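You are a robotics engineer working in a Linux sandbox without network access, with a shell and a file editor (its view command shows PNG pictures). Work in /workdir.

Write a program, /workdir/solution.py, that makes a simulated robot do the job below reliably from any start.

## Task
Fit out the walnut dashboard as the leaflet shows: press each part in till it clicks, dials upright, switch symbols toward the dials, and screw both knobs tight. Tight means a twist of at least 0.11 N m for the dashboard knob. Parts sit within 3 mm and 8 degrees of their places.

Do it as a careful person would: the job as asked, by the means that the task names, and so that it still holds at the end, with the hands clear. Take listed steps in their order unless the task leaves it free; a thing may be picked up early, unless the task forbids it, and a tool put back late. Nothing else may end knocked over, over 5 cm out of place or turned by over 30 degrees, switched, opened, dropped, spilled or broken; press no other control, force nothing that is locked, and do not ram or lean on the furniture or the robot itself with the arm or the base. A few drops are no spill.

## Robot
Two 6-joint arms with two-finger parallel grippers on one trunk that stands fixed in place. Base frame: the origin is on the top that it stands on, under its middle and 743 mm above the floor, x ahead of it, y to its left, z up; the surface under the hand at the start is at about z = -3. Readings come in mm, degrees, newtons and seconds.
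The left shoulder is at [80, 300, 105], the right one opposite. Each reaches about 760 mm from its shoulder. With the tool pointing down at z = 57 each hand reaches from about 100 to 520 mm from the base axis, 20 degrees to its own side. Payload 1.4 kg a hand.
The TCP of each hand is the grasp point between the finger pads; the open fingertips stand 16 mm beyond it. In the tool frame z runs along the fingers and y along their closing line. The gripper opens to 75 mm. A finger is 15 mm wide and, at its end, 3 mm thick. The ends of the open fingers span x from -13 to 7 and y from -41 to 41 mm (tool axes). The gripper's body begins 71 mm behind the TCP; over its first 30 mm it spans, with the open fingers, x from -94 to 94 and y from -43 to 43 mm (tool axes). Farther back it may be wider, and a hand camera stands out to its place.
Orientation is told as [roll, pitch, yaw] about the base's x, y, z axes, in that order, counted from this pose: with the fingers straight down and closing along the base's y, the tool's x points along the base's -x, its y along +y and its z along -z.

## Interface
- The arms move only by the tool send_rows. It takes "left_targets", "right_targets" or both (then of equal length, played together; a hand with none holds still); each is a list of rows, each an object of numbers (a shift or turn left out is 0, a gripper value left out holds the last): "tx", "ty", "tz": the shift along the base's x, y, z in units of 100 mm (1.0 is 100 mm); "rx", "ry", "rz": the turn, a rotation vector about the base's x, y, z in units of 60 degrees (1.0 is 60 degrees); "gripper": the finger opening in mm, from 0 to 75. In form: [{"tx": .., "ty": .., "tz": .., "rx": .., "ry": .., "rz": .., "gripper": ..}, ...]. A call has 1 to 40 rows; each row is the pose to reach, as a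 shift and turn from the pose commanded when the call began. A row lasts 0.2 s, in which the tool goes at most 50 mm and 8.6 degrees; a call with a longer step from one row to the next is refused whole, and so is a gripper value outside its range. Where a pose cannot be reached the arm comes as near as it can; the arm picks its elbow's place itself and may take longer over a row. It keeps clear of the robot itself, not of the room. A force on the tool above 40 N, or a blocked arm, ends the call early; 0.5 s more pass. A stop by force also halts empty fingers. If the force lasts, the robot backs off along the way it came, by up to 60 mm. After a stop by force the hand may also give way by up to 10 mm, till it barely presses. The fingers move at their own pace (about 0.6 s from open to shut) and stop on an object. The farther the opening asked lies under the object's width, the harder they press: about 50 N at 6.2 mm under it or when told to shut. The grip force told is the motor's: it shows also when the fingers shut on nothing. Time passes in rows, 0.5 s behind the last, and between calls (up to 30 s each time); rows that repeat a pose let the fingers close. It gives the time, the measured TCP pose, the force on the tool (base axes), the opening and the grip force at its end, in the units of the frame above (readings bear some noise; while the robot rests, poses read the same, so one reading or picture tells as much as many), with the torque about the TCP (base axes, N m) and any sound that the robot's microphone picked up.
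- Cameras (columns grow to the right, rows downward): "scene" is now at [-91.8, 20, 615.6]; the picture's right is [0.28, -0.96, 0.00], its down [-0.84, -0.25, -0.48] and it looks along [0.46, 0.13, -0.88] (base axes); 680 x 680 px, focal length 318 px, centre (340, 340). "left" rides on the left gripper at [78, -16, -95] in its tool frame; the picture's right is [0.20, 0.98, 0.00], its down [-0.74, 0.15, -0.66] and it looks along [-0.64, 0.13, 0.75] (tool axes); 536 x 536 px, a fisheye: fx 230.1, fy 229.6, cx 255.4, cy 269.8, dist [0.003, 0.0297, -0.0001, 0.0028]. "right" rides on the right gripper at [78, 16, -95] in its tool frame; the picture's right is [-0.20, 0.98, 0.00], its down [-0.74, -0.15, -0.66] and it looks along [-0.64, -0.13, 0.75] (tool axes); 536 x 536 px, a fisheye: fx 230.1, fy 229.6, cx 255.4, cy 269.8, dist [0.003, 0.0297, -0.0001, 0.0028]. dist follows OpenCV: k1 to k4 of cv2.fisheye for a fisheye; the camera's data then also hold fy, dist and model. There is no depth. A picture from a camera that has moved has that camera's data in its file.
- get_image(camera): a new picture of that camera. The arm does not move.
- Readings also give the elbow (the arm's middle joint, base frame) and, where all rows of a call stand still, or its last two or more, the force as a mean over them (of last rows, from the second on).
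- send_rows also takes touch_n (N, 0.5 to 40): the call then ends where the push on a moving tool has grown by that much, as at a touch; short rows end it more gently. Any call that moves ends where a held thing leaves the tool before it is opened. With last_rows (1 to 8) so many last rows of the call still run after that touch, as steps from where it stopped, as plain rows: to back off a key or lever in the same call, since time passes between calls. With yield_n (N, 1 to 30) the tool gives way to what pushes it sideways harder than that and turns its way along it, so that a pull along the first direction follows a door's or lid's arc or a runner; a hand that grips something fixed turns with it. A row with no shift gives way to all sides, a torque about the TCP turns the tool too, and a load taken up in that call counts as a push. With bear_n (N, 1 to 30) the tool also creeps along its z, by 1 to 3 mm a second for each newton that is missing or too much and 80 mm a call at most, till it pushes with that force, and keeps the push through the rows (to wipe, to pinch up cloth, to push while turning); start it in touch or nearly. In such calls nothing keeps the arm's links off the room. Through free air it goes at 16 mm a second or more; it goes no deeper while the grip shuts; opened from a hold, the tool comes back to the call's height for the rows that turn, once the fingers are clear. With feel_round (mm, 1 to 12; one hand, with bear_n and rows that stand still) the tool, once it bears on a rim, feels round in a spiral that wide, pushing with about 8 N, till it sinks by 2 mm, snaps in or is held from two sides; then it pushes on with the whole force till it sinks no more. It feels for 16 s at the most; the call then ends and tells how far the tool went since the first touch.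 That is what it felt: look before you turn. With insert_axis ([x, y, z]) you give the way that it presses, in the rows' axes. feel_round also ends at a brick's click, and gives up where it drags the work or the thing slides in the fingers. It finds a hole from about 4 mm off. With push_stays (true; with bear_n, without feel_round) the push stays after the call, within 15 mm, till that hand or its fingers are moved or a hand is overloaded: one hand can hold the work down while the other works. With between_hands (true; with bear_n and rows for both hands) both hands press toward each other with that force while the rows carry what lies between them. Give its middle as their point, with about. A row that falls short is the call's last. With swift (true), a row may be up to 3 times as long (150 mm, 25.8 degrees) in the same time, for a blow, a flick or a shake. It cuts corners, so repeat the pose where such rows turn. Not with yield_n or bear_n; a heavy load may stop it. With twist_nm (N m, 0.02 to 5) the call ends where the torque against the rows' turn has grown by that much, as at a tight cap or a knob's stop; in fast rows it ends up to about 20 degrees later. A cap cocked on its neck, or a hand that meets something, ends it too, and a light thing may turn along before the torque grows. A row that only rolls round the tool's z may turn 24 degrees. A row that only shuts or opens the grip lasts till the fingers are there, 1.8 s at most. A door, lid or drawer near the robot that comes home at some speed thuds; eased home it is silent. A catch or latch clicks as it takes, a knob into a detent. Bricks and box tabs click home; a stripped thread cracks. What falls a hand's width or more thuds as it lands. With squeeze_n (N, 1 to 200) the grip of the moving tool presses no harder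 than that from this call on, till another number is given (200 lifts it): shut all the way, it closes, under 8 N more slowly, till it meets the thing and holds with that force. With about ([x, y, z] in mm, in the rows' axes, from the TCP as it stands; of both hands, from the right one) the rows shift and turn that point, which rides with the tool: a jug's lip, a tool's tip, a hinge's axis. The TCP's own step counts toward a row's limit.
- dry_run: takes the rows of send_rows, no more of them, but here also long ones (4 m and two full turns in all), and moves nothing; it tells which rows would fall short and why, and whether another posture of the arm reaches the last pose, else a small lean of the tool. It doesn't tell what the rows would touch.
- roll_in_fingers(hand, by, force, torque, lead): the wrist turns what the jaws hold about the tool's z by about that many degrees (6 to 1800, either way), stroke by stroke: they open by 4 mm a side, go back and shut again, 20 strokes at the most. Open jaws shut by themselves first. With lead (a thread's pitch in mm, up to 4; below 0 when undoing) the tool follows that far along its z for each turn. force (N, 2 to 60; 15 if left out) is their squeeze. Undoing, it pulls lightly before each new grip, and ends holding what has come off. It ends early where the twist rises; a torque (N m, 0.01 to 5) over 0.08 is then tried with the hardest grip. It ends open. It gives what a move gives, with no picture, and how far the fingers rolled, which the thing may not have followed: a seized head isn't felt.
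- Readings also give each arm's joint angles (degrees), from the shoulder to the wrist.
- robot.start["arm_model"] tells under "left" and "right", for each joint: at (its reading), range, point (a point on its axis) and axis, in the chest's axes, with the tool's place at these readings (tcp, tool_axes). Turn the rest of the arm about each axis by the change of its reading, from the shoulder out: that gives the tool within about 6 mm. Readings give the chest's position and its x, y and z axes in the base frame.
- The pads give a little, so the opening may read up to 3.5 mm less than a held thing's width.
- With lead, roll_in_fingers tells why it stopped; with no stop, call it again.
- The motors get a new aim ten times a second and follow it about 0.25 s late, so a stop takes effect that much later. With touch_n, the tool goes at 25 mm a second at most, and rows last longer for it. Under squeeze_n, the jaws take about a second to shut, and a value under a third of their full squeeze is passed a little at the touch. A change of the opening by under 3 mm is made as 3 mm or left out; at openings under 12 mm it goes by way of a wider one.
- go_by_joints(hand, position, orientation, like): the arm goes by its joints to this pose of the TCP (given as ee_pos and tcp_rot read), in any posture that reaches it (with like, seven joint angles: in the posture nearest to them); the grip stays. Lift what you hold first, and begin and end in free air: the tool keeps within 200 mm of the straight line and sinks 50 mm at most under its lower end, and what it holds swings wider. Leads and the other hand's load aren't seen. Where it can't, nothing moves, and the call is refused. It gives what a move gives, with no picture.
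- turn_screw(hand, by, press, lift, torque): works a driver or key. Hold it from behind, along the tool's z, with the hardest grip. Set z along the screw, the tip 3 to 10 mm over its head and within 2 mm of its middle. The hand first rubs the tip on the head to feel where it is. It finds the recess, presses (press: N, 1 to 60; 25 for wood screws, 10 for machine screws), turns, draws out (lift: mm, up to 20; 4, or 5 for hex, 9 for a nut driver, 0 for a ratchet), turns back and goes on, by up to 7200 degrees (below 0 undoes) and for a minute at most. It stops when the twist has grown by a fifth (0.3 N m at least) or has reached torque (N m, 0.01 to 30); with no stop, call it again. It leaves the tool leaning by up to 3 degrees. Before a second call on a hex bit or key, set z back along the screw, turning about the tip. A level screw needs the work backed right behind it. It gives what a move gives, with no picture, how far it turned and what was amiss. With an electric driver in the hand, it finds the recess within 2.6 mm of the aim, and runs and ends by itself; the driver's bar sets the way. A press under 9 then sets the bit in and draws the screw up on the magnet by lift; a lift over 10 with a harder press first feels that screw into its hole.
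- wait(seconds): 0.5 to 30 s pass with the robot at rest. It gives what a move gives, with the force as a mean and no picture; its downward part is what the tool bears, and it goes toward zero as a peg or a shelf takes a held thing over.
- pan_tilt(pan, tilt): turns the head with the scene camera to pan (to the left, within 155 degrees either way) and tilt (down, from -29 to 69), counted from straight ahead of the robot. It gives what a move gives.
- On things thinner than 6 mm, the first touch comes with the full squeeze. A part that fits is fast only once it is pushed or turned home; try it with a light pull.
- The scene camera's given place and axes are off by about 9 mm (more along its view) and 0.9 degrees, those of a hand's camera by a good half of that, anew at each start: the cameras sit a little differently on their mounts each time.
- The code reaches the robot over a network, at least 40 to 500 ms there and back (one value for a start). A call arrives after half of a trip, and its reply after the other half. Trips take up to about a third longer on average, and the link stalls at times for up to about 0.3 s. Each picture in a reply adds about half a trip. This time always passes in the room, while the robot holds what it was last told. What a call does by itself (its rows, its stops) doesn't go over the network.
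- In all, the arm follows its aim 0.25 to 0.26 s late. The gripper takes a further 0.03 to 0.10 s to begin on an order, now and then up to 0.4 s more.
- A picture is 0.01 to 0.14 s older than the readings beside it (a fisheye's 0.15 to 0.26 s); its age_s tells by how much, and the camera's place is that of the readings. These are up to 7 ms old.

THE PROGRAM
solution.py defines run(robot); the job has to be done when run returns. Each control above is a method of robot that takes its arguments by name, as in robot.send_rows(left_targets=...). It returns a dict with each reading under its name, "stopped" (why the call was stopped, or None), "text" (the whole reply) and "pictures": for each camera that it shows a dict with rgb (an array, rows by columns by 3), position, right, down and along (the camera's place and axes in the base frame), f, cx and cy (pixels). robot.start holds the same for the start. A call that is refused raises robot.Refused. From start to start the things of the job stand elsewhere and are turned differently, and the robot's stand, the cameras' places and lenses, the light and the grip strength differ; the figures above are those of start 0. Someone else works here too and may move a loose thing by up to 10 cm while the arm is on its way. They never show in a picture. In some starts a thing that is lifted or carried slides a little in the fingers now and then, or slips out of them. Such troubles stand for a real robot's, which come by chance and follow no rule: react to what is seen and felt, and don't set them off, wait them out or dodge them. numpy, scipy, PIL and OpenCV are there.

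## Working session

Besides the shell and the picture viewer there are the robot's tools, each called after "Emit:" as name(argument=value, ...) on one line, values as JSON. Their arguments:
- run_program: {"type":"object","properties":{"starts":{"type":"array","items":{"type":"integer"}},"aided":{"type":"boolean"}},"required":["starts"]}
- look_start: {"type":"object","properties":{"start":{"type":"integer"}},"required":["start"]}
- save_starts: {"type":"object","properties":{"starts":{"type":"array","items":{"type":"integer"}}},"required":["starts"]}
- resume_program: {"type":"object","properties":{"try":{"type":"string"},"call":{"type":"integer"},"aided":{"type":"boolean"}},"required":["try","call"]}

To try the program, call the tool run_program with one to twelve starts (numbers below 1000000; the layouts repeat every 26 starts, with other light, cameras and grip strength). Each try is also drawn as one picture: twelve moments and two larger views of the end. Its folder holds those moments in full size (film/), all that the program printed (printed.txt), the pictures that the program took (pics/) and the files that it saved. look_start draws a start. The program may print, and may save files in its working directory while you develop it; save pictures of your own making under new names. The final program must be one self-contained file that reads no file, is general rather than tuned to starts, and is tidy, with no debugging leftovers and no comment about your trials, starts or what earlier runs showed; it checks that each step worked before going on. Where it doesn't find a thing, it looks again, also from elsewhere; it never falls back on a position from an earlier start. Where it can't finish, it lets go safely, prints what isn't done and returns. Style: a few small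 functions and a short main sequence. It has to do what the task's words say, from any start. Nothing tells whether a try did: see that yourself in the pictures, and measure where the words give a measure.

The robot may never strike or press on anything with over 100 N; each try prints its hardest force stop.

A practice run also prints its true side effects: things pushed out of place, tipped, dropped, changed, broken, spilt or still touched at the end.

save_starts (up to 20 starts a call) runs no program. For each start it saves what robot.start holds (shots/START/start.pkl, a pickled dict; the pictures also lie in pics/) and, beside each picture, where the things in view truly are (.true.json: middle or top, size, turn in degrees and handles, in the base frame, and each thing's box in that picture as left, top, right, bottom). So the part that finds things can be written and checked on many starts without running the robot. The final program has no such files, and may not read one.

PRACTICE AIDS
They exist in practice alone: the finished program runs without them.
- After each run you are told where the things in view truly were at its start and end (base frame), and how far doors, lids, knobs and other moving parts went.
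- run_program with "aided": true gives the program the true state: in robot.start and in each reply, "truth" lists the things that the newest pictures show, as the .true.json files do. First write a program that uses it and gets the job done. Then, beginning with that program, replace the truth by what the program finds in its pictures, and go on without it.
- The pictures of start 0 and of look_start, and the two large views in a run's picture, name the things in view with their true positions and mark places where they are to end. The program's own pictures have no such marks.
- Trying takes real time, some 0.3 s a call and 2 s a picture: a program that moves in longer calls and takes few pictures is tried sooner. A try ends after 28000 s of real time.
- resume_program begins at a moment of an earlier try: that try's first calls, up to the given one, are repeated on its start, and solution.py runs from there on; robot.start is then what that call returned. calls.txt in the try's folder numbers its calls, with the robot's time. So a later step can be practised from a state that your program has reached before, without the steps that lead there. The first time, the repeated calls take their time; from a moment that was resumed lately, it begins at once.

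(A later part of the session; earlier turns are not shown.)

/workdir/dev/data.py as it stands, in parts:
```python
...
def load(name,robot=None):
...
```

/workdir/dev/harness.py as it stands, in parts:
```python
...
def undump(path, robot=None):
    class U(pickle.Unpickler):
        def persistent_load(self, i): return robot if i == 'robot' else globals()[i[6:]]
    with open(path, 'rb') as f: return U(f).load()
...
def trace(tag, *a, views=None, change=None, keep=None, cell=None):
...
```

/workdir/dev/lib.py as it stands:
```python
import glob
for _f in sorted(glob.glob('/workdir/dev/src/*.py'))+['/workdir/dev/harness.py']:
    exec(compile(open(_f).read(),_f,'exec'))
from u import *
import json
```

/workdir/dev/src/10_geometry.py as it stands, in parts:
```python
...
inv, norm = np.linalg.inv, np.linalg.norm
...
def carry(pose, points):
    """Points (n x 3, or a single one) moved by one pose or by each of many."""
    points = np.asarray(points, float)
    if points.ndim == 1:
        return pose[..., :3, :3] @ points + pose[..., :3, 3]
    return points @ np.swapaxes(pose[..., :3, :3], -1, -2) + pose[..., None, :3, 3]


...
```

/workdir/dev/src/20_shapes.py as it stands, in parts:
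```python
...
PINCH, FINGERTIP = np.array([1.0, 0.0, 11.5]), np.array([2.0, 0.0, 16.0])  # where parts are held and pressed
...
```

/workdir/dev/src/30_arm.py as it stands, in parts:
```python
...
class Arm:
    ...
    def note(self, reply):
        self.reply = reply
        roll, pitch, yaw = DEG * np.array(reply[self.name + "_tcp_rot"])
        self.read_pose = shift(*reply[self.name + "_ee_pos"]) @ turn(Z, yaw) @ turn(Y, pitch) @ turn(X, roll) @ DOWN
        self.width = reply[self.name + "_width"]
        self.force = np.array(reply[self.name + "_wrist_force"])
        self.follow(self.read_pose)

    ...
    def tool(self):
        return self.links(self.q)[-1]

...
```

Emit:
run_program(starts=[52,53,54,55,56,58,61,63,64,65,76,77], aided=true)

```text
start 52: the program ran to its end; ended at 3629 s after 1523 calls; force stops 0; side effects: none; picture: runs/024_start52/film.png
truly, at the start (base frame, mm): oil dial gauge middle [347.0, 610.0, 21.0], turned -122.0 degrees; water dial gauge middle [53.0, 548.0, 21.0], turned -3.0 degrees; fuel dial gauge middle [516.0, 537.0, 21.0], turned -23.0 degrees; amps dial gauge middle [376.0, 477.0, 21.0], turned 92.0 degrees; air vent middle [470.0, 375.0, 21.0], turned -73.0 degrees; air vent middle [143.0, 588.0, 21.0], turned -122.0 degrees; lights switch middle [454.0, 46.0, 10.0], turned 46.0 degrees; wipers switch middle [69.0, 91.0, 10.0], turned 70.0 degrees; hazard switch middle [159.0, -120.0, 10.0], turned -126.0 degrees; fan switch middle [119.0, -212.0, 10.0], turned -31.0 degrees; fog switch middle [225.0, -284.0, 10.0], turned -75.0 degrees; green warning lamp middle [249.0, -355.0, 8.0], turned -66.0 degrees; red warning lamp middle [565.0, -89.0, 8.0], turned -143.0 degrees; blue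 warning lamp middle [535.0, -184.0, 8.0], turned 19.0 degrees; cigar lighter middle [36.0, -131.0, 11.0], turned -119.0 degrees; dashboard knob middle [232.0, -124.0, 12.0], turned 146.0 degrees
truly, at the end (base frame, mm): oil dial gauge middle [364.0, 294.0, 59.0], turned -91.0 degrees; water dial gauge middle [362.0, 218.0, 59.0], turned -90.0 degrees; fuel dial gauge middle [360.0, 142.0, 59.0], turned -91.0 degrees; amps dial gauge middle [358.0, 66.0, 59.0], turned -91.0 degrees; air vent middle [355.0, -10.0, 59.0], turned -132.0 degrees; air vent middle [366.0, 370.0, 59.0], turned 175.0 degrees; lights switch middle [258.0, 283.0, 66.0], turned -91.0 degrees; wipers switch middle [256.0, 233.0, 66.0], turned -92.0 degrees; hazard switch middle [255.0, 183.0, 66.0], turned -92.0 degrees; fan switch middle [253.0, 133.0, 66.0], turned -92.0 degrees; fog switch middle [252.0, 83.0, 66.0], turned -92.0 degrees; green warning lamp middle [303.0, 232.0, 68.0], turned -103.0 degrees; red warning lamp middle [302.0, 182.0, 68.0], turned -103.0 degrees; blue warning lamp middle [300.0, 132.0, 68.0], turned -67.0 degrees; cigar lighter middle [258.0, -7.0, 66.0], turned 40.0 degrees; dashboard knob middle [267.0, 331.0, 88.0], turned -141.0 degrees
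The dashboard is fitted out.
calls 1523 pictures 274 cpu 165 t 3628.5

start 53: the program ran to its end; ended at 3031 s after 1583 calls; force stops 0; side effects: none; picture: runs/024_start53/film.png
truly, at the start (base frame, mm): oil dial gauge middle [491.0, 309.0, 16.0], turned -51.0 degrees; water dial gauge middle [205.0, 726.0, 16.0], turned 7.0 degrees; fuel dial gauge middle [531.0, 637.0, 16.0], turned -26.0 degrees; amps dial gauge middle [227.0, 577.0, 16.0], turned 66.0 degrees; air vent middle [329.0, 751.0, 16.0], turned 31.0 degrees; air vent middle [391.0, 532.0, 16.0], turned 134.0 degrees; lights switch middle [533.0, -88.0, 6.0], turned -64.0 degrees; wipers switch middle [214.0, -221.0, 6.0], turned 8.0 degrees; hazard switch middle [121.0, 4.0, 6.0], turned 71.0 degrees; fan switch middle [491.0, -282.0, 6.0], turned -178.0 degrees; fog switch middle [605.0, -83.0, 6.0], turned -94.0 degrees; green warning lamp middle [536.0, -168.0, 4.0], turned 3.0 degrees; red warning lamp middle [151.0, -230.0, 4.0], turned 93.0 degrees; blue warning lamp middle [478.0, 44.0, 4.0], turned -134.0 degrees; cigar lighter middle [196.0, -82.0, 7.0], turned -109.0 degrees; dashboard knob middle [472.0, -32.0, 7.0], turned 155.0 degrees
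truly, at the end (base frame, mm): oil dial gauge middle [394.0, 337.0, 54.0], turned -96.0 degrees; water dial gauge middle [385.0, 261.0, 54.0], turned -96.0 degrees; fuel dial gauge middle [377.0, 186.0, 54.0], turned -95.0 degrees; amps dial gauge middle [368.0, 110.0, 54.0], turned -95.0 degrees; air vent middle [402.0, 412.0, 54.0], turned -5.0 degrees; air vent middle [359.0, 35.0, 54.0], turned 68.0 degrees; lights switch middle [287.0, 335.0, 61.0], turned -96.0 degrees; wipers switch middle [281.0, 285.0, 61.0], turned -97.0 degrees; hazard switch middle [275.0, 236.0, 61.0], turned -96.0 degrees; fan switch middle [270.0, 186.0, 61.0], turned -96.0 degrees; fog switch middle [264.0, 136.0, 61.0], turned -96.0 degrees; green warning lamp middle [328.0, 280.0, 64.0], turned 156.0 degrees; red warning lamp middle [322.0, 230.0, 64.0], turned -85.0 degrees; blue warning lamp middle [317.0, 181.0, 64.0], turned -153.0 degrees; cigar lighter middle [262.0, 46.0, 61.0], turned -52.0 degrees; dashboard knob middle [306.0, 433.0, 83.0], turned 163.0 degrees
green switch: it slipped out of the fingers
The dashboard is fitted out.
calls 1583 pictures 283 cpu 167 t 3030.6

start 54: the program ran to its end; ended at 3639 s after 1597 calls; force stops 0; side effects: none; picture: runs/024_start54/film.png
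truly, at the start (base frame, mm): oil dial gauge middle [325.0, 141.0, 14.0], turned -81.0 degrees; water dial gauge middle [127.0, -64.0, 14.0], turned 100.0 degrees; fuel dial gauge middle [472.0, -41.0, 14.0], turned 33.0 degrees; amps dial gauge middle [104.0, 32.0, 14.0], turned 42.0 degrees; air vent middle [562.0, 117.0, 14.0], turned 38.0 degrees; air vent middle [83.0, 143.0, 14.0], turned 161.0 degrees; lights switch middle [521.0, -682.0, 4.0], turned -178.0 degrees; wipers switch middle [178.0, -241.0, 4.0], turned 150.0 degrees; hazard switch middle [466.0, -730.0, 4.0], turned -39.0 degrees; fan switch middle [346.0, -649.0, 4.0], turned 5.0 degrees; fog switch middle [179.0, -373.0, 4.0], turned 21.0 degrees; green warning lamp middle [217.0, -680.0, 2.0], turned 39.0 degrees; red warning lamp middle [179.0, -609.0, 2.0], turned 145.0 degrees; blue warning lamp middle [523.0, -394.0, 2.0], turned -87.0 degrees; cigar lighter middle [403.0, -645.0, 5.0], turned -114.0 degrees; dashboard knob middle [624.0, -529.0, 5.0], turned 110.0 degrees
truly, at the end (base frame, mm): oil dial gauge middle [384.0, -104.0, 52.0], turned -85.0 degrees; water dial gauge middle [390.0, -180.0, 52.0], turned -86.0 degrees; fuel dial gauge middle [396.0, -256.0, 52.0], turned -85.0 degrees; amps dial gauge middle [403.0, -331.0, 52.0], turned -86.0 degrees; air vent middle [378.0, -28.0, 52.0], turned 13.0 degrees; air vent middle [409.0, -407.0, 52.0], turned 44.0 degrees; lights switch middle [279.0, -127.0, 59.0], turned -85.0 degrees; wipers switch middle [284.0, -177.0, 59.0], turned -85.0 degrees; hazard switch middle [288.0, -226.0, 59.0], turned -85.0 degrees; fan switch middle [292.0, -276.0, 59.0], turned -85.0 degrees; fog switch middle [296.0, -326.0, 59.0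], turned -85.0 degrees; green warning lamp middle [330.0, -173.0, 62.0], turned -132.0 degrees; red warning lamp middle [335.0, -223.0, 62.0], turned -168.0 degrees; blue warning lamp middle [339.0, -272.0, 62.0], turned -164.0 degrees; cigar lighter middle [311.0, -415.0, 59.0], turned -121.0 degrees; dashboard knob middle [284.0, -78.0, 81.0], turned -177.0 degrees
red dial: it is not where it was seen
The dashboard is fitted out.
calls 1597 pictures 289 cpu 199 t 3638.6

start 55: the program ran to its end; ended at 4039 s after 2039 calls; force stops 0; side effects: none; picture: runs/024_start55/film.png
truly, at the start (base frame, mm): oil dial gauge middle [461.0, 484.0, 17.0], turned 71.0 degrees; water dial gauge middle [190.0, 546.0, 17.0], turned 101.0 degrees; fuel dial gauge middle [169.0, 698.0, 17.0], turned -149.0 degrees; amps dial gauge middle [286.0, 536.0, 17.0], turned -173.0 degrees; air vent middle [281.0, 673.0, 17.0], turned 174.0 degrees; air vent middle [542.0, 598.0, 17.0], turned -130.0 degrees; lights switch middle [133.0, 20.0, 6.0], turned 166.0 degrees; wipers switch middle [214.0, -216.0, 6.0], turned 11.0 degrees; hazard switch middle [441.0, -25.0, 6.0], turned 52.0 degrees; fan switch middle [510.0, -282.0, 6.0], turned -43.0 degrees; fog switch middle [108.0, 82.0, 6.0], turned -144.0 degrees; green warning lamp middle [523.0, -134.0, 4.0], turned -113.0 degrees; red warning lamp middle [652.0, -180.0, 4.0], turned -45.0 degrees; cigar lighter middle [299.0, -60.0, 7.0], turned -20.0 degrees; dashboard knob middle [609.0, -70.0, 8.0], turned 75.0 degrees; dashboard knob middle [296.0, -202.0, 8.0], turned 23.0 degrees
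truly, at the end (base frame, mm): oil dial gauge middle [344.0, 324.0, 55.0], turned -87.0 degrees; water dial gauge middle [348.0, 248.0, 55.0], turned -86.0 degrees; fuel dial gauge middle [352.0, 172.0, 55.0], turned -86.0 degrees; amps dial gauge middle [357.0, 96.0, 55.0], turned -86.0 degrees; air vent middle [339.0, 400.0, 55.0], turned 132.0 degrees; air vent middle [361.0, 20.0, 55.0], turned 159.0 degrees; lights switch middle [239.0, 304.0, 62.0], turned -87.0 degrees; wipers switch middle [241.0, 254.0, 62.0], turned -87.0 degrees; hazard switch middle [244.0, 204.0, 62.0], turned -87.0 degrees; fan switch middle [247.0, 154.0, 62.0], turned -87.0 degrees; fog switch middle [250.0, 104.0, 62.0], turned -87.0 degrees; green warning lamp middle [288.0, 257.0, 64.0], turned -75.0 degrees; red warning lamp middle [291.0, 207.0, 64.0], turned -162.0 degrees; blue warning lamp middle [294.0, 157.0, 64.0], turned -143.0 degrees; cigar lighter middle [65.0, 8.0, 7.0], turned 167.0 degrees; dashboard knob middle [244.0, 352.0, 84.0], turned -161.0 degrees
green dial: it slipped out of the fingers
green dial: it is not where it was seen
red lamp: it has moved
red lamp: it is not where it was seen
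white switch: no way to push it
white switch: it is not where it was seen
white switch: the fingers missed it
chrome lighter: no way to take it
chrome lighter: it is not where it was seen
chrome lighter: it is not where it was seen
chrome lighter: it is not where it was seen
chrome lighter: it is not where it was seen
chrome lighter: it is not where it was seen
chrome lighter: the fingers missed it
chrome lighter: it is not where it was seen
Not done: chrome lighter
calls 2039 pictures 414 cpu 447 t 4039.1

start 56: the program ran to its end; ended at 4666 s after 1905 calls; force stops 0; side effects: dash fan on the floor; picture: runs/024_start56/film.png
truly, at the start (base frame, mm): oil dial gauge middle [395.0, 515.0, 17.0], turned -4.0 degrees; water dial gauge middle [151.0, 580.0, 17.0], turned 94.0 degrees; fuel dial gauge middle [-71.0, 509.0, 17.0], turned -106.0 degrees; amps dial gauge middle [392.0, 649.0, 17.0], turned -50.0 degrees; air vent middle [304.0, 558.0, 17.0], turned 16.0 degrees; air vent middle [394.0, 414.0, 17.0], turned -4.0 degrees; lights switch middle [134.0, 83.0, 6.0], turned 30.0 degrees; wipers switch middle [136.0, -94.0, 6.0], turned 55.0 degrees; hazard switch middle [27.0, -87.0, 6.0], turned 16.0 degrees; fan switch middle [226.0, -156.0, 6.0], turned -30.0 degrees; fog switch middle [418.0, 18.0, 6.0], turned 76.0 degrees; green warning lamp middle [43.0, -148.0, 4.0], turned 27.0 degrees; red warning lamp middle [343.0, -215.0, 4.0], turned 84.0 degrees; blue warning lamp middle [372.0, 173.0, 4.0], turned 68.0 degrees; cigar lighter middle [1.0, 83.0, 7.0], turned -17.0 degrees; dashboard knob middle [483.0, -235.0, 8.0], turned -12.0 degrees
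truly, at the end (base frame, mm): oil dial gauge middle [296.0, 343.0, 55.0], turned -86.0 degrees; water dial gauge middle [301.0, 267.0, 55.0], turned -85.0 degrees; fuel dial gauge middle [307.0, 191.0, 55.0], turned -86.0 degrees; amps dial gauge middle [312.0, 115.0, 55.0], turned -85.0 degrees; air vent middle [291.0, 419.0, 55.0], turned -12.0 degrees; air vent middle [318.0, 40.0, 55.0], turned -60.0 degrees; lights switch middle [191.0, 321.0, 62.0], turned -85.0 degrees; wipers switch middle [195.0, 271.0, 62.0], turned -86.0 degrees; hazard switch middle [198.0, 222.0, 62.0], turned -86.0 degrees; fog switch middle [206.0, 122.0, 62.0], turned -86.0 degrees; green warning lamp middle [242.0, 275.0, 65.0], turned -170.0 degrees; red warning lamp middle [245.0, 225.0, 65.0], turned 32.0 degrees; blue warning lamp middle [249.0, 175.0, 65.0], turned -164.0 degrees; cigar lighter middle [220.0, 33.0, 62.0], turned 164.0 degrees; dashboard knob middle [196.0, 370.0, 84.0], turned 169.0 degrees; dashboard knob middle [192.0, 422.0, 84.0], turned 165.0 degrees
blue dial: it slipped out of the fingers
green switch: it slipped out of the fingers
green switch: it is not where it was seen
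green switch: it was not found
green switch: it was not found
green switch: it was not found
green switch: it was not found
green switch: it was not found
green switch: it was not found
chrome lighter: it is not where it was seen
Not done: green switch
calls 1905 pictures 427 cpu 755 t 4665.9

start 58: the program ran to its end; ended at 3150 s after 1687 calls; force stops 0; side effects: none; picture: runs/024_start58/film.png
truly, at the start (base frame, mm): oil dial gauge middle [333.0, 314.0, 18.0], turned -168.0 degrees; water dial gauge middle [113.0, 127.0, 18.0], turned -37.0 degrees; fuel dial gauge middle [461.0, 69.0, 18.0], turned 163.0 degrees; amps dial gauge middle [184.0, 233.0, 18.0], turned -16.0 degrees; air vent middle [439.0, 259.0, 18.0], turned -166.0 degrees; air vent middle [468.0, -54.0, 18.0], turned 68.0 degrees; lights switch middle [320.0, -560.0, 8.0], turned 59.0 degrees; wipers switch middle [494.0, -187.0, 8.0], turned 153.0 degrees; hazard switch middle [476.0, -596.0, 8.0], turned -98.0 degrees; fan switch middle [198.0, -174.0, 8.0], turned 61.0 degrees; fog switch middle [337.0, -443.0, 8.0], turned -59.0 degrees; green warning lamp middle [397.0, -368.0, 5.0], turned -83.0 degrees; red warning lamp middle [456.0, -363.0, 5.0], turned -97.0 degrees; blue warning lamp middle [388.0, -546.0, 6.0], turned 72.0 degrees; cigar lighter middle [613.0, -424.0, 9.0], turned 16.0 degrees; dashboard knob middle [427.0, -444.0, 9.0], turned 86.0 degrees
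truly, at the end (base frame, mm): oil dial gauge middle [375.0, 4.0, 56.0], turned -83.0 degrees; water dial gauge middle [383.0, -72.0, 56.0], turned -83.0 degrees; fuel dial gauge middle [392.0, -147.0, 56.0], turned -83.0 degrees; amps dial gauge middle [400.0, -223.0, 56.0], turned -83.0 degrees; air vent middle [367.0, 79.0, 56.0], turned 155.0 degrees; air vent middle [408.0, -298.0, 56.0], turned 59.0 degrees; lights switch middle [271.0, -22.0, 63.0], turned -84.0 degrees; wipers switch middle [277.0, -71.0, 63.0], turned -84.0 degrees; hazard switch middle [282.0, -121.0, 63.0], turned -84.0 degrees; fan switch middle [288.0, -171.0, 63.0], turned -84.0 degrees; fog switch middle [293.0, -220.0, 63.0], turned -84.0 degrees; green warning lamp middle [323.0, -66.0, 66.0], turned 91.0 degrees; red warning lamp middle [329.0, -116.0, 66.0], turned 157.0 degrees; blue warning lamp middle [334.0, -166.0, 66.0], turned -50.0 degrees; cigar lighter middle [311.0, -309.0, 63.0], turned 129.0 degrees; dashboard knob middle [268.0, 79.0, 85.0], turned 153.0 degrees
The dashboard is fitted out.
calls 1687 pictures 283 cpu 174 t 3150.0

start 61: the program ran to its end; ended at 3137 s after 1599 calls; force stops 0; side effects: none; picture: runs/024_start61/film.png
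truly, at the start (base frame, mm): oil dial gauge middle [238.0, 523.0, 14.0], turned -150.0 degrees; water dial gauge middle [95.0, 618.0, 14.0], turned -79.0 degrees; fuel dial gauge middle [329.0, 610.0, 14.0], turned 57.0 degrees; amps dial gauge middle [450.0, 731.0, 14.0], turned -105.0 degrees; air vent middle [432.0, 386.0, 14.0], turned 154.0 degrees; air vent middle [438.0, 517.0, 14.0], turned 126.0 degrees; lights switch middle [347.0, -121.0, 4.0], turned 33.0 degrees; wipers switch middle [479.0, 107.0, 4.0], turned -76.0 degrees; hazard switch middle [636.0, -248.0, 4.0], turned -122.0 degrees; fan switch middle [232.0, -136.0, 4.0], turned -153.0 degrees; fog switch middle [168.0, -216.0, 4.0], turned -13.0 degrees; red warning lamp middle [448.0, 279.0, 1.0], turned -22.0 degrees; blue warning lamp middle [394.0, -57.0, 1.0], turned 59.0 degrees; cigar lighter middle [121.0, -30.0, 5.0], turned -127.0 degrees; dashboard knob middle [305.0, -194.0, 5.0], turned 111.0 degrees; dashboard knob middle [397.0, -217.0, 5.0], turned -55.0 degrees
truly, at the end (base frame, mm): oil dial gauge middle [349.0, 319.0, 52.0], turned -84.0 degrees; water dial gauge middle [356.0, 244.0, 52.0], turned -84.0 degrees; fuel dial gauge middle [363.0, 168.0, 52.0], turned -84.0 degrees; amps dial gauge middle [369.0, 92.0, 52.0], turned -84.0 degrees; air vent middle [376.0, 17.0, 52.0], turned 98.0 degrees; air vent middle [342.0, 395.0, 52.0], turned 115.0 degrees; lights switch middle [245.0, 296.0, 59.0], turned -85.0 degrees; wipers switch middle [249.0, 246.0, 59.0], turned -85.0 degrees; hazard switch middle [254.0, 196.0, 59.0], turned -85.0 degrees; fan switch middle [258.0, 147.0, 59.0], turned -85.0 degrees; fog switch middle [262.0, 97.0, 59.0], turned -85.0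 degrees; green warning lamp middle [296.0, 250.0, 62.0], turned -141.0 degrees; red warning lamp middle [300.0, 201.0, 62.0], turned 125.0 degrees; blue warning lamp middle [305.0, 151.0, 62.0], turned 152.0 degrees; cigar lighter middle [278.0, 8.0, 59.0], turned 57.0 degrees; dashboard knob middle [244.0, 396.0, 81.0], turned -170.0 degrees
red lamp: the fingers missed it
red lamp: the fingers missed it
The dashboard is fitted out.
calls 1599 pictures 282 cpu 173 t 3136.6

start 63: the program ran to its end; ended at 3496 s after 1669 calls; force stops 0; side effects: none; picture: runs/024_start63/film.png
truly, at the start (base frame, mm): oil dial gauge middle [121.0, -60.0, 14.0], turned -118.0 degrees; water dial gauge middle [472.0, 95.0, 14.0], turned -176.0 degrees; fuel dial gauge middle [147.0, 100.0, 14.0], turned -157.0 degrees; amps dial gauge middle [452.0, -61.0, 14.0], turned -10.0 degrees; air vent middle [554.0, 216.0, 14.0], turned 24.0 degrees; air vent middle [446.0, 212.0, 14.0], turned -4.0 degrees; lights switch middle [313.0, -644.0, 4.0], turned 100.0 degrees; wipers switch middle [150.0, -195.0, 4.0], turned 155.0 degrees; hazard switch middle [380.0, -614.0, 4.0], turned 75.0 degrees; fan switch middle [237.0, -526.0, 4.0], turned -82.0 degrees; fog switch middle [198.0, -703.0, 4.0], turned 51.0 degrees; green warning lamp middle [496.0, -452.0, 1.0], turned 69.0 degrees; red warning lamp middle [377.0, -508.0, 1.0], turned 50.0 degrees; blue warning lamp middle [490.0, -552.0, 1.0], turned -8.0 degrees; cigar lighter middle [327.0, -562.0, 5.0], turned 90.0 degrees; dashboard knob middle [544.0, -675.0, 5.0], turned -3.0 degrees
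truly, at the end (base frame, mm): oil dial gauge middle [363.0, -92.0, 52.0], turned -89.0 degrees; water dial gauge middle [364.0, -168.0, 52.0], turned -89.0 degrees; fuel dial gauge middle [365.0, -244.0, 52.0], turned -89.0 degrees; amps dial gauge middle [366.0, -320.0, 52.0], turned -89.0 degrees; air vent middle [368.0, -396.0, 52.0], turned -123.0 degrees; air vent middle [361.0, -16.0, 52.0], turned -34.0 degrees; lights switch middle [257.0, -108.0, 59.0], turned -89.0 degrees; wipers switch middle [258.0, -158.0, 59.0], turned -89.0 degrees; hazard switch middle [258.0, -208.0, 59.0], turned -89.0 degrees; fan switch middle [259.0, -258.0, 59.0], turned -89.0 degrees; fog switch middle [260.0, -308.0, 59.0], turned -89.0 degrees; green warning lamp middle [305.0, -157.0, 62.0], turned -149.0 degrees; red warning lamp middle [305.0, -207.0, 62.0], turned -92.0 degrees; blue warning lamp middle [306.0, -257.0, 62.0], turned -173.0 degrees; cigar lighter middle [270.0, -398.0, 59.0], turned 171.0 degrees; dashboard knob middle [264.0, -60.0, 81.0], turned 94.0 degrees
blue lamp: the fingers missed it
The dashboard is fitted out.
calls 1669 pictures 290 cpu 206 t 3496.1

start 64: the program ran to its end; ended at 3741 s after 1826 calls; force stops 0; side effects: none; picture: runs/024_start64/film.png
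truly, at the start (base frame, mm): oil dial gauge middle [178.0, -83.0, 18.0], turned -108.0 degrees; water dial gauge middle [538.0, 287.0, 18.0], turned -9.0 degrees; fuel dial gauge middle [434.0, 282.0, 18.0], turned 116.0 degrees; amps dial gauge middle [115.0, 101.0, 18.0], turned -151.0 degrees; air vent middle [243.0, 309.0, 18.0], turned 83.0 degrees; air vent middle [522.0, 184.0, 18.0], turned -114.0 degrees; lights switch middle [286.0, -385.0, 8.0], turned 121.0 degrees; wipers switch middle [350.0, -523.0, 8.0], turned -132.0 degrees; hazard switch middle [202.0, -280.0, 8.0], turned 158.0 degrees; fan switch middle [192.0, -176.0, 8.0], turned -61.0 degrees; fog switch middle [383.0, -651.0, 8.0], turned 81.0 degrees; green warning lamp middle [359.0, -418.0, 5.0], turned 71.0 degrees; red warning lamp middle [579.0, -388.0, 5.0], turned 138.0 degrees; blue warning lamp middle [526.0, -299.0, 5.0], turned -100.0 degrees; cigar lighter middle [656.0, -432.0, 9.0], turned 51.0 degrees; dashboard knob middle [419.0, -523.0, 9.0], turned 139.0 degrees
truly, at the end (base frame, mm): oil dial gauge middle [385.0, 11.0, 56.0], turned -85.0 degrees; water dial gauge middle [392.0, -65.0, 56.0], turned -83.0 degrees; fuel dial gauge middle [400.0, -140.0, 56.0], turned -84.0 degrees; amps dial gauge middle [407.0, -216.0, 56.0], turned -84.0 degrees; air vent middle [415.0, -292.0, 56.0], turned -71.0 degrees; air vent middle [378.0, 87.0, 56.0], turned -124.0 degrees; lights switch middle [281.0, -13.0, 63.0], turned -84.0 degrees; wipers switch middle [286.0, -63.0, 63.0], turned -84.0 degrees; hazard switch middle [291.0, -113.0, 63.0], turned -84.0 degrees; fan switch middle [295.0, -163.0, 63.0], turned -85.0 degrees; fog switch middle [300.0, -212.0,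 63.0], turned -84.0 degrees; green warning lamp middle [333.0, -58.0, 66.0], turned -141.0 degrees; red warning lamp middle [337.0, -108.0, 66.0], turned 136.0 degrees; blue warning lamp middle [342.0, -158.0, 66.0], turned -178.0 degrees; cigar lighter middle [317.0, -301.0, 63.0], turned 80.0 degrees; dashboard knob middle [284.0, 35.0, 85.0], turned -126.0 degrees
red dial: it slipped out of the fingers
red dial: it is not where it was seen
red dial: it slipped out of the fingers
blue lamp: the fingers missed it
chrome lighter: it slipped out of the fingers
The dashboard is fitted out.
calls 1826 pictures 328 cpu 282 t 3740.8

start 65: the program ran to its end; ended at 3208 s after 1640 calls; force stops 0; side effects: none; picture: runs/024_start65/film.png
truly, at the start (base frame, mm): oil dial gauge middle [371.0, 148.0, 19.0], turned -164.0 degrees; water dial gauge middle [219.0, 247.0, 19.0], turned -9.0 degrees; fuel dial gauge middle [489.0, -40.0, 19.0], turned -163.0 degrees; amps dial gauge middle [149.0, 21.0, 19.0], turned -118.0 degrees; air vent middle [239.0, 116.0, 19.0], turned -98.0 degrees; air vent middle [541.0, 211.0, 19.0], turned 11.0 degrees; lights switch middle [276.0, -647.0, 9.0], turned 166.0 degrees; wipers switch middle [520.0, -373.0, 9.0], turned -180.0 degrees; hazard switch middle [304.0, -521.0, 9.0], turned -118.0 degrees; fan switch middle [461.0, -632.0, 9.0], turned -2.0 degrees; fog switch middle [98.0, -537.0, 9.0], turned 96.0 degrees; green warning lamp middle [410.0, -715.0, 6.0], turned 166.0 degrees; blue warning lamp middle [574.0, -432.0, 6.0], turned -78.0 degrees; cigar lighter middle [253.0, -378.0, 10.0], turned 74.0 degrees; dashboard knob middle [393.0, -560.0, 10.0], turned -88.0 degrees; dashboard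 knob middle [561.0, -633.0, 10.0], turned -117.0 degrees
truly, at the end (base frame, mm): oil dial gauge middle [389.0, -64.0, 57.0], turned -82.0 degrees; water dial gauge middle [397.0, -139.0, 57.0], turned -81.0 degrees; fuel dial gauge middle [406.0, -215.0, 57.0], turned -83.0 degrees; amps dial gauge middle [414.0, -290.0, 57.0], turned -83.0 degrees; air vent middle [423.0, -366.0, 57.0], turned -166.0 degrees; air vent middle [380.0, 12.0, 57.0], turned -13.0 degrees; lights switch middle [285.0, -89.0, 64.0], turned -84.0 degrees; wipers switch middle [291.0, -139.0, 64.0], turned -84.0 degrees; hazard switch middle [296.0, -189.0, 64.0], turned -84.0 degrees; fan switch middle [302.0, -239.0, 64.0], turned -84.0 degrees; fog switch middle [307.0, -288.0, 64.0], turned -84.0 degrees; green warning lamp middle [337.0, -134.0, 67.0], turned 112.0 degrees; red warning lamp middle [343.0, -184.0, 67.0], turned -121.0 degrees; blue warning lamp middle [349.0, -233.0, 67.0], turned -4.0 degrees; cigar lighter middle [326.0, -377.0, 64.0], turned 161.0 degrees; dashboard knob middle [282.0, 11.0, 86.0], turned -4.0 degrees
The dashboard is fitted out.
calls 1640 pictures 282 cpu 178 t 3208.1

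start 76: the program ran to its end; ended at 3396 s after 1657 calls; force stops 0; side effects: none; picture: runs/024_start76/film.png
truly, at the start (base frame, mm): oil dial gauge middle [495.0, 413.0, 21.0], turned 169.0 degrees; water dial gauge middle [243.0, 594.0, 21.0], turned -149.0 degrees; fuel dial gauge middle [337.0, 590.0, 21.0], turned -103.0 degrees; amps dial gauge middle [164.0, 467.0, 21.0], turned 15.0 degrees; air vent middle [333.0, 478.0, 21.0], turned 45.0 degrees; air vent middle [423.0, 294.0, 21.0], turned -45.0 degrees; lights switch middle [466.0, -73.0, 10.0], turned 177.0 degrees; wipers switch middle [445.0, 43.0, 10.0], turned 128.0 degrees; hazard switch middle [82.0, -102.0, 10.0], turned -68.0 degrees; fan switch middle [543.0, -235.0, 10.0], turned 63.0 degrees; fog switch middle [499.0, -334.0, 10.0], turned -63.0 degrees; green warning lamp middle [223.0, -229.0, 8.0], turned -64.0 degrees; red warning lamp middle [95.0, 27.0, 8.0], turned -1.0 degrees; blue warning lamp middle [362.0, -258.0, 8.0], turned -113.0 degrees; cigar lighter middle [336.0, -194.0, 11.0], turned -165.0 degrees; dashboard knob middle [279.0, -233.0, 12.0], turned -91.0 degrees
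truly, at the end (base frame, mm): oil dial gauge middle [348.0, 248.0, 59.0], turned -87.0 degrees; water dial gauge middle [351.0, 172.0, 59.0], turned -88.0 degrees; fuel dial gauge middle [353.0, 97.0, 59.0], turned -88.0 degrees; amps dial gauge middle [356.0, 21.0, 59.0], turned -88.0 degrees; air vent middle [345.0, 324.0, 59.0], turned 18.0 degrees; air vent middle [358.0, -55.0, 59.0], turned -103.0 degrees; lights switch middle [243.0, 231.0, 66.0], turned -88.0 degrees; wipers switch middle [244.0, 181.0, 66.0], turned -88.0 degrees; hazard switch middle [246.0, 131.0, 66.0], turned -88.0 degrees; fan switch middle [248.0, 81.0, 66.0], turned -88.0 degrees; fog switch middle [249.0, 31.0, 66.0], turned -88.0 degrees; green warning lamp middle [291.0, 182.0, 69.0], turned -134.0 degrees; red warning lamp middle [293.0, 133.0, 69.0], turned -123.0 degrees; blue warning lamp middle [294.0, 83.0, 69.0], turned 169.0 degrees; cigar lighter middle [260.0, -59.0, 66.0], turned -121.0 degrees; dashboard knob middle [247.0, 331.0, 88.0], turned 19.0 degrees
The dashboard is fitted out.
calls 1657 pictures 286 cpu 170 t 3395.8

start 77: the program ran to its end; ended at 3322 s after 1683 calls; force stops 0; side effects: none; picture: runs/024_start77/film.png
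truly, at the start (base frame, mm): oil dial gauge middle [387.0, 510.0, 22.0], turned 103.0 degrees; water dial gauge middle [494.0, 280.0, 22.0], turned -134.0 degrees; amps dial gauge middle [298.0, 528.0, 22.0], turned -15.0 degrees; air vent middle [129.0, 470.0, 22.0], turned 2.0 degrees; air vent middle [506.0, 482.0, 22.0], turned -59.0 degrees; lights switch middle [565.0, -252.0, 11.0], turned 54.0 degrees; wipers switch middle [415.0, -349.0, 11.0], turned -115.0 degrees; hazard switch middle [342.0, -209.0, 11.0], turned 65.0 degrees; fan switch middle [149.0, 69.0, 11.0], turned 161.0 degrees; fog switch middle [450.0, -74.0, 11.0], turned 123.0 degrees; green warning lamp middle [198.0, -184.0, 9.0], turned -114.0 degrees; red warning lamp middle [197.0, -387.0, 9.0], turned -130.0 degrees; blue warning lamp middle [336.0, -380.0, 9.0], turned -47.0 degrees; cigar lighter middle [157.0, -51.0, 12.0], turned -173.0 degrees; dashboard knob middle [136.0, -219.0, 13.0], turned 179.0 degrees; dashboard knob middle [250.0, -264.0, 13.0], turned 116.0 degrees
truly, at the end (base frame, mm): oil dial gauge middle [404.0, 256.0, 60.0], turned -95.0 degrees; water dial gauge middle [396.0, 180.0, 60.0], turned -95.0 degrees; fuel dial gauge middle [388.0, 104.0, 60.0], turned -95.0 degrees; amps dial gauge middle [381.0, 29.0, 60.0], turned -95.0 degrees; air vent middle [373.0, -47.0, 60.0], turned -138.0 degrees; air vent middle [411.0, 331.0, 60.0], turned -80.0 degrees; lights switch middle [297.0, 252.0, 67.0], turned -95.0 degrees; wipers switch middle [292.0, 202.0, 67.0], turned -96.0 degrees; hazard switch middle [287.0, 153.0, 67.0], turned -96.0 degrees; fan switch middle [282.0, 103.0, 67.0], turned -96.0 degrees; fog switch middle [277.0, 53.0, 67.0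], turned -96.0 degrees; green warning lamp middle [338.0, 198.0, 69.0], turned 163.0 degrees; red warning lamp middle [333.0, 148.0, 69.0], turned -127.0 degrees; blue warning lamp middle [328.0, 98.0, 69.0], turned -98.0 degrees; cigar lighter middle [276.0, -37.0, 67.0], turned 149.0 degrees; dashboard knob middle [309.0, 299.0, 89.0], turned -32.0 degrees
The dashboard is fitted out.
calls 1683 pictures 298 cpu 201 t 3321.8
```

```bash
cd /workdir/dev; python summ.py 024 | sed -E 's/; [0-9]+ T\[[^]]*\]//g' | cut -c1-900
```

```text
024_start52 calls 1519 plans 29 pinch [950] pecks press 12-19 surv [100]
    223 grip [0.4, 0.3, 2.7]; 1328 send_rows stopped in row 29 (left hand): the torque grew by the amount; 1351 send_rows stopped in row 2 (left hand): the torque grew by the amount ; 1488 send_rows stopped in row 32 (left hand): the torque grew by the amount; 1510 send_rows stopped in row 2 (left hand): the torque grew by the amount 
024_start53 calls 1579 plans 31 pinch [] pecks press 12-19 surv [101]
    654 hold lamp 0.99 d1 a12; 965 !green switch it slipped out of the fingers; 965 send_rows stopped in row 9 (right hand): the held thing left the tool;; 1396 send_rows stopped in row 30 (left hand): the torque grew by the amount; 1419 send_rows stopped in row 2 (left hand): the torque grew by the amount ; 1547 send_rows stopped in row 29 (left hand): the torque grew by the amount; 1570 send_rows stopped in row 2 (left hand): the torque grew by the amount 
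024_start54 calls 1593 plans 30 pinch [] pecks 1474:knob2 press 12-18 surv [89, 299]
    273 !red dial it is not where it was seen; 1373 send_rows stopped in row 29 (right hand): the torque grew by the amoun; 1396 send_rows stopped in row 2 (right hand): the torque grew by the amount; 1563 send_rows stopped in row 29 (right hand): the torque grew by the amoun; 1585 send_rows stopped in row 2 (right hand): the torque grew by the amount
024_start55 calls 2035 plans 36 pinch [838, 875, 907, 1484] pecks 568:lamp3 743:lamp4 1715:knob2 press 12-19 surv [96, 253, 627, 959, 1511, 1541, 1571, 1605, 1631]
    224 !green dial it slipped out of the fingers; 224 send_rows stopped in row 4 (left hand): the held thing left the tool; ; 229 !green dial it is not where it was seen; 572 hold lamp 0.99 d5 a9; 599 before lamp 0.11 d2; 600 !red lamp it has moved; 604 !red lamp it is not where it was seen; 729 hold lamp 0.78 d3 a22; 747 hold lamp 0.85 d6 a26; 917 !white switch no way to push it; 936 !white switch it is not where it was seen; 972 the arm would meet the robot's body; short by 8.0 mm and 1.0 degrees); 973 the arm would meet the robot's body; short by 9.0 mm and 1.0 degrees); 974 the arm would meet the robot's body; short by 9.0 mm and 1.0 degrees); 975 the arm would meet the robot's body; short by 9.0 mm and 1.0 degrees); 976 the arm would meet the robot's body; short by 9.0 mm and 1.0 degrees); 977 the arm would meet the robot's body; short by 8.0 mm and 1.0 degrees); 979 the arm would 
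024_start56 calls 1901 plans 31 pinch [894] pecks 614:lamp2 press 13-16 surv [103, (1090, "['green switch']"), (1140, "['green switch']"), (1192, "['green switch']"), (1246, "['green switch']"), (1290, "['green switch']"), (1344, "['green switch']"), (1458, "['green switch']")]
    178 !blue dial it slipped out of the fingers; 178 send_rows stopped in row 5 (left hand): the held thing left the tool; ; 646 grip [-1.6, 0.1, -6.6]; 1030 !green switch it slipped out of the fingers; 1030 send_rows stopped in row 40 (left hand): the held thing left the tool;; 1035 !green switch it is not where it was seen; 1090 !green switch it was not found; 1140 !green switch it was not found; 1192 !green switch it was not found; 1246 !green switch it was not found; 1290 !green switch it was not found; 1344 !green switch it was not found; 1435 !chrome lighter it is not where it was seen; 1682 send_rows stopped in row 30 (left hand): the torque grew by the amount; 1705 send_rows stopped in row 2 (left hand): the torque grew by the amount ; 1870 send_rows stopped in row 33 (left hand): the torque grew by the amount; 1893 send_rows stopped in row 2 (left hand): the torque grew by the 
024_start58 calls 1683 plans 30 pinch [573] pecks 355:dial2 press 13-20 surv [102]
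    494 before lamp 0.0 d0; 498 before lamp 0.0 d0; 1491 send_rows stopped in row 15 (right hand): the torque grew by the amoun; 1517 send_rows stopped in row 2 (right hand): the torque grew by the amount; 1652 send_rows stopped in row 30 (right hand): the torque grew by the amoun; 1675 send_rows stopped in row 2 (right hand): the torque grew by the amount
024_start61 calls 1595 plans 32 pinch [427] pecks 1464:knob2 press 9-20 surv [87]
    431 before lamp 0.0 d0; 433 before lamp 0.0 d0; 555 !red lamp the fingers missed it; 566 !red lamp the fingers missed it; 1366 send_rows stopped in row 28 (left hand): the torque grew by the amount; 1389 send_rows stopped in row 2 (left hand): the torque grew by the amount ; 1563 send_rows stopped in row 3 (left hand): the torque grew by the amount ; 1585 send_rows stopped in row 2 (left hand): the torque grew by the amount 
024_start63 calls 1665 plans 34 pinch [602, 1298] pecks press 10-18 surv [89]
    637 !blue lamp the fingers missed it; 1301 before knob 0.0 d0; 1445 send_rows stopped in row 29 (right hand): the torque grew by the amoun; 1467 send_rows stopped in row 2 (right hand): the torque grew by the amount; 1633 send_rows stopped in row 30 (right hand): the torque grew by the amoun; 1656 send_rows stopped in row 2 (right hand): the torque grew by the amount
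024_start64 calls 1822 plans 37 pinch [367, 383] pecks 219:dial2 1251:switch2 press 13-19 surv [99, 361]
    333 !red dial it slipped out of the fingers; 333 send_rows stopped in row 8 (right hand): the held thing left the tool;; 338 !red dial it is not where it was seen; 378 !red dial it slipped out of the fingers; 378 send_rows stopped in row 5 (right hand): the held thing left the tool;; 859 !blue lamp the fingers missed it; 1399 !chrome lighter it slipped out of the fingers; 1399 send_rows stopped in row 33 (right hand): the held thing left the tool; 1637 send_rows stopped in row 32 (left hand): the torque grew by the amount; 1789 send_rows stopped in row 13 (right hand): the torque grew by the amoun; 1813 send_rows stopped in row 2 (right hand): the torque grew by the amount
024_start65 calls 1636 plans 31 pinch [1192] pecks 206:dial2 1334:knob2 press 9-18 surv [86]
    1423 send_rows stopped in row 31 (right hand): the torque grew by the amoun; 1446 send_rows stopped in row 2 (right hand): the torque grew by the amount; 1478 grip [0.9, 0.1, 2.9]; 1619 send_rows stopped in row 3 (right hand): the torque grew by the amount
024_start76 calls 1653 plans 31 pinch [] pecks 466:vent4 press 11-20 surv [91]
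    399 hold vent 0.79 d1 a16; 410 hold vent 0.82 d1 a43; 512 hold lamp 0.64 d4 a12; 1481 send_rows stopped in row 2 (left hand): the torque grew by the amount ; 1500 before knob 0.0 d0; 1505 before knob 0.0 d0; 1622 send_rows stopped in row 31 (left hand): the torque grew by the amount; 1645 send_rows stopped in row 2 (left hand): the torque grew by the amount 
024_start77 calls 1679 plans 34 pinch [] pecks 552:lamp2 press 11-20 surv [115]
    1090 hold switch 0.86 d3 a22; 1465 send_rows stopped in row 30 (left hand): the torque grew by the amount; 1487 send_rows stopped in row 2 (left hand): the torque grew by the amount ; 1649 send_rows stopped in row 30 (left hand): the torque grew by the amount; 1672 send_rows stopped in row 2 (left hand): the torque grew by the amount 
```

```bash
cd /workdir/dev; awk '/==== green switch/,/==== yellow switch/' ../runs/024_start56/trace.txt | grep -v -E "register|stroke" | cut -c1-200 | head -30; cat moved.py; cat path.py; python moved.py 024_start56 fan | tail -20
```

```text
1013 ==== green switch
1016 inspect green switch 0.67 [225.7 -152.5 9.5] tilt 84
1018 inspect green switch 0.66 [225.7 -152.6 9.5] tilt 84
1018 plan green switch left 4.04 33.60 44 -39 [79.3 667.2 16.2] tilt 0
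1022 before green switch 0.81 [225. -152.2 8.9] tilt 84 moved [-0.6 0.4 -0.5] [0. 0. -0.1]
1025 before green switch 0.79 [225.3 -152.3 8.8] tilt 84 moved [-0.4 0.3 -0.7] [0. 0. -0.1]
1028 grip green switch [-0.1 -0.3 -0.1] 33.20 33.60
1030 ! send_rows stopped in row 40 (left hand): the held thing left the tool; the commanded pose is now the measured one heard: thud, thud stopped in row 40 (left hand): the held thing left the tool; 
1030 SETBACK green switch it slipped out of the fingers
1033 inspect green switch -0.18 [161. 672.6 16.2] tilt 0
1035 inspect green switch -0.20 [150.7 679.1 16.2] tilt 0
1035 SETBACK green switch it is not where it was seen
1090 survey ['green switch']
1090 SETBACK green switch it was not found
1140 survey ['green switch']
1140 SETBACK green switch it was not found
1192 survey ['green switch']
1192 SETBACK green switch it was not found
1246 survey ['green switch']
1246 SETBACK green switch it was not found
1290 survey ['green switch']
1290 SETBACK green switch it was not found
1344 survey ['green switch']
1344 SETBACK green switch it was not found
1344 ==== yellow switch
# when did things move (aided runs)
from data import *
cell,log=undump(f'../runs/{sys.argv[1]}/state.pkl')[:2]; last={}
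for l in log:
    for t in l[3].get('truth') or []:
        if sys.argv[2] in t['name']:
            k=(*t['centre'],t['tilt'],t['yaw'])
            if k not in last: print(l[0],'(before:',max(last.values(),default=0),')',t['name'],k,{a:b for a,b in t.items() if a not in('name','centre','size','yaw','tilt','foot_top_z','box')} or '')
            last[k]=l[0]
# path.py run arm lo hi : true pinch path
from data import *
cell,log=undump(f'/workdir/runs/{sys.argv[1]}/state.pkl'); a=[x for x in cell.arms if x.name==sys.argv[2]][0]; lo,hi=map(int,sys.argv[3:5]); P0=None; off=np.array([0,0,float(sys.argv[5]) if len(sys.argv)>5 else 0])
for n,name,k,r in log[lo-8:hi]:
    if name!='get_image': a.note(r)
    if n<lo: continue
    if name!='send_rows' or a.name+'_targets' not in k: print(n,name); continue
    T=a.tool(); P0=T if P0 is None else P0; row=k[a.name+'_targets'][-1]
    print(n,len(k[a.name+'_targets']),'cmd',(100*np.array([row[x] for x in('tx','ty','tz')])).round(1),(60*np.array([row[x] for x in('rx','ry','rz')])).round(1),'at',(carry(T,PINCH+off)-carry(P0,PINCH+off)).round(1),(rotvec(T,P0)/DEG).round(1),'F',a.force,r[a.name+'_wrist_torque'][2],a.width)
print(P0[:3].round(2).tolist())
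1 (before: 0 ) fan switch (226.0, -156.0, 6.0, 84, -30.0) 
1028 (before: 1027 ) fan switch (226.0, -156.0, 7.0, 84, -30.0) 
1029 (before: 1028 ) fan switch (217.0, -147.0, 33.0, 83, -33.0) 
1030 (before: 1029 ) fan switch (-107.0, 2366.0, -713.0, 87, 21.0) 
1031 (before: 1030 ) fan switch (-95.0, 2373.0, -733.0, 84, -143.0) 
```

```bash
cd /workdir/dev; cat > t61.py <<'E'
from data import *
for d in sorted(sum((glob.glob(f'/workdir/runs/{a}*') for a in sys.argv[1:]),[])):
    if not os.path.exists(d+'/trace.txt') or 'left the tool' not in open(d+'/trace.txt').read(): continue
    try: cell,log=undump(d+'/state.pkl')[:2]
    except Exception as e: print(d,e); continue
    for i,(n,nm,k,r) in enumerate(log):
        if 'left the tool' in (r.get('stopped') or ''):
            a=cell.arms['right_targets' in k]; rows=k[a.name+'_targets']; j=int(r['stopped'].split()[3])-1
            prev=[l[3] for l in log[:i] if l[1]!='get_image'][-1]
            a.note(prev); P0=carry(a.tool(),PINCH); w=a.width; gf=prev[a.name+'_grip_force']
            t0=min(prev['truth'],key=lambda t:norm(t['centre']-P0))
            a.note(r); T=a.tool(); P=carry(T,PINCH)
            v=np.array([rows[j][x]-rows[max(j-1,0)][x] for x in('tx','ty','tz')])*500
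            old=[tuple(t['centre']) for l in log[:i] for t in l[3].get('truth') or [] if t['name']==t0['name']]
            after=[]
            for l in log[i:i+30]:
                for t in l[3].get('truth') or []:
                    if t['name']==t0['name'] and tuple(t['centre']) not in old and t['centre'] not in after: after.append(t['centre'])
            print(d[14:],n,t0['name'],'w',w,gf,'row',j+1,'/',len(rows),'at',P.round(),'z',T[:3,2].round(1),'v',v.round(),'->',[tuple(map(int,x)) for x in after[:2]])
E
python t61.py 014 016 022 024 2>&1 | tail -30; python - <<'E'
import json,glob
for f in sorted(glob.glob('/workdir/shots/4/pics/*scene*.true.json')):
    for t in json.load(open(f)): 
        if isinstance(t,dict): print(t['name'],t.get('centre'),t.get('size'))
E
```

```text
014_start15 1801 lights switch w 27.0 16.2 row 32 / 32 at [311. 368.  91.] z [ 0.2 -0.3 -1. ] v [0. 0. 0.] -> []
016_start20 1354 cigar lighter w 58.0 0.0 row 1 / 3 at [  80. -436.   22.] z [-0.1  0.2 -1. ] v [0. 0. 0.] -> [(80, -430, 5), (78, -430, 5)]
022_start34 949 lights switch w 33.1 39.1 row 13 / 38 at [ 337. -448.  137.] z [ 0.2 -0.1 -1. ] v [40. 86. 16.] -> [(370, -469, 13), (369, -469, 13)]
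022_start36 1172 cigar lighter w 25.8 32.2 row 7 / 21 at [225.  12. 134.] z [ 0.1  0.2 -1. ] v [ 148. -131.    6.] -> [(173, 97, 4)]
024_start53 965 fan switch w 33.2 34.9 row 9 / 18 at [342. -89.  99.] z [ 0.2  0.1 -1. ] v [-173.   96.    8.] -> [(350, -65, 6), (349, -65, 6)]
024_start55 224 fuel dial gauge w 57.0 37.0 row 4 / 20 at [242. 632. 113.] z [ 0.1  0.  -1. ] v [ 145. -132.   24.] -> [(181, 689, 17)]
024_start56 178 water dial gauge w 57.0 39.1 row 5 / 5 at [148. 582.  71.] z [-0.1  0.  -1. ] v [0. 0. 0.] -> [(147, 576, 17), (148, 577, 47)]
024_start56 1030 fan switch w 33.2 34.3 row 40 / 40 at [137. 651. 141.] z [ 0.5  0.  -0.9] v [ -75.   -9. -141.] -> [(-107, 2366, -713), (-95, 2373, -733)]
024_start64 333 amps dial gauge w 57.1 35.1 row 8 / 18 at [257.   3. 151.] z [ 0.1  0.1 -1. ] v [ 139. -144.   25.] -> [(92, 9, 18)]
024_start64 378 amps dial gauge w 50.9 35.1 row 5 / 5 at [99.  4. 53.] z [-0.3 -0.  -0.9] v [0. 0. 0.] -> [(95, 7, 18), (96, 9, 46)]
024_start64 1399 cigar lighter w 25.7 35.5 row 33 / 40 at [ 195. -528.  101.] z [ 0.2  0.3 -0.9] v [-69.  35. -28.] -> [(230, -514, 9), (230, -515, 9)]
```

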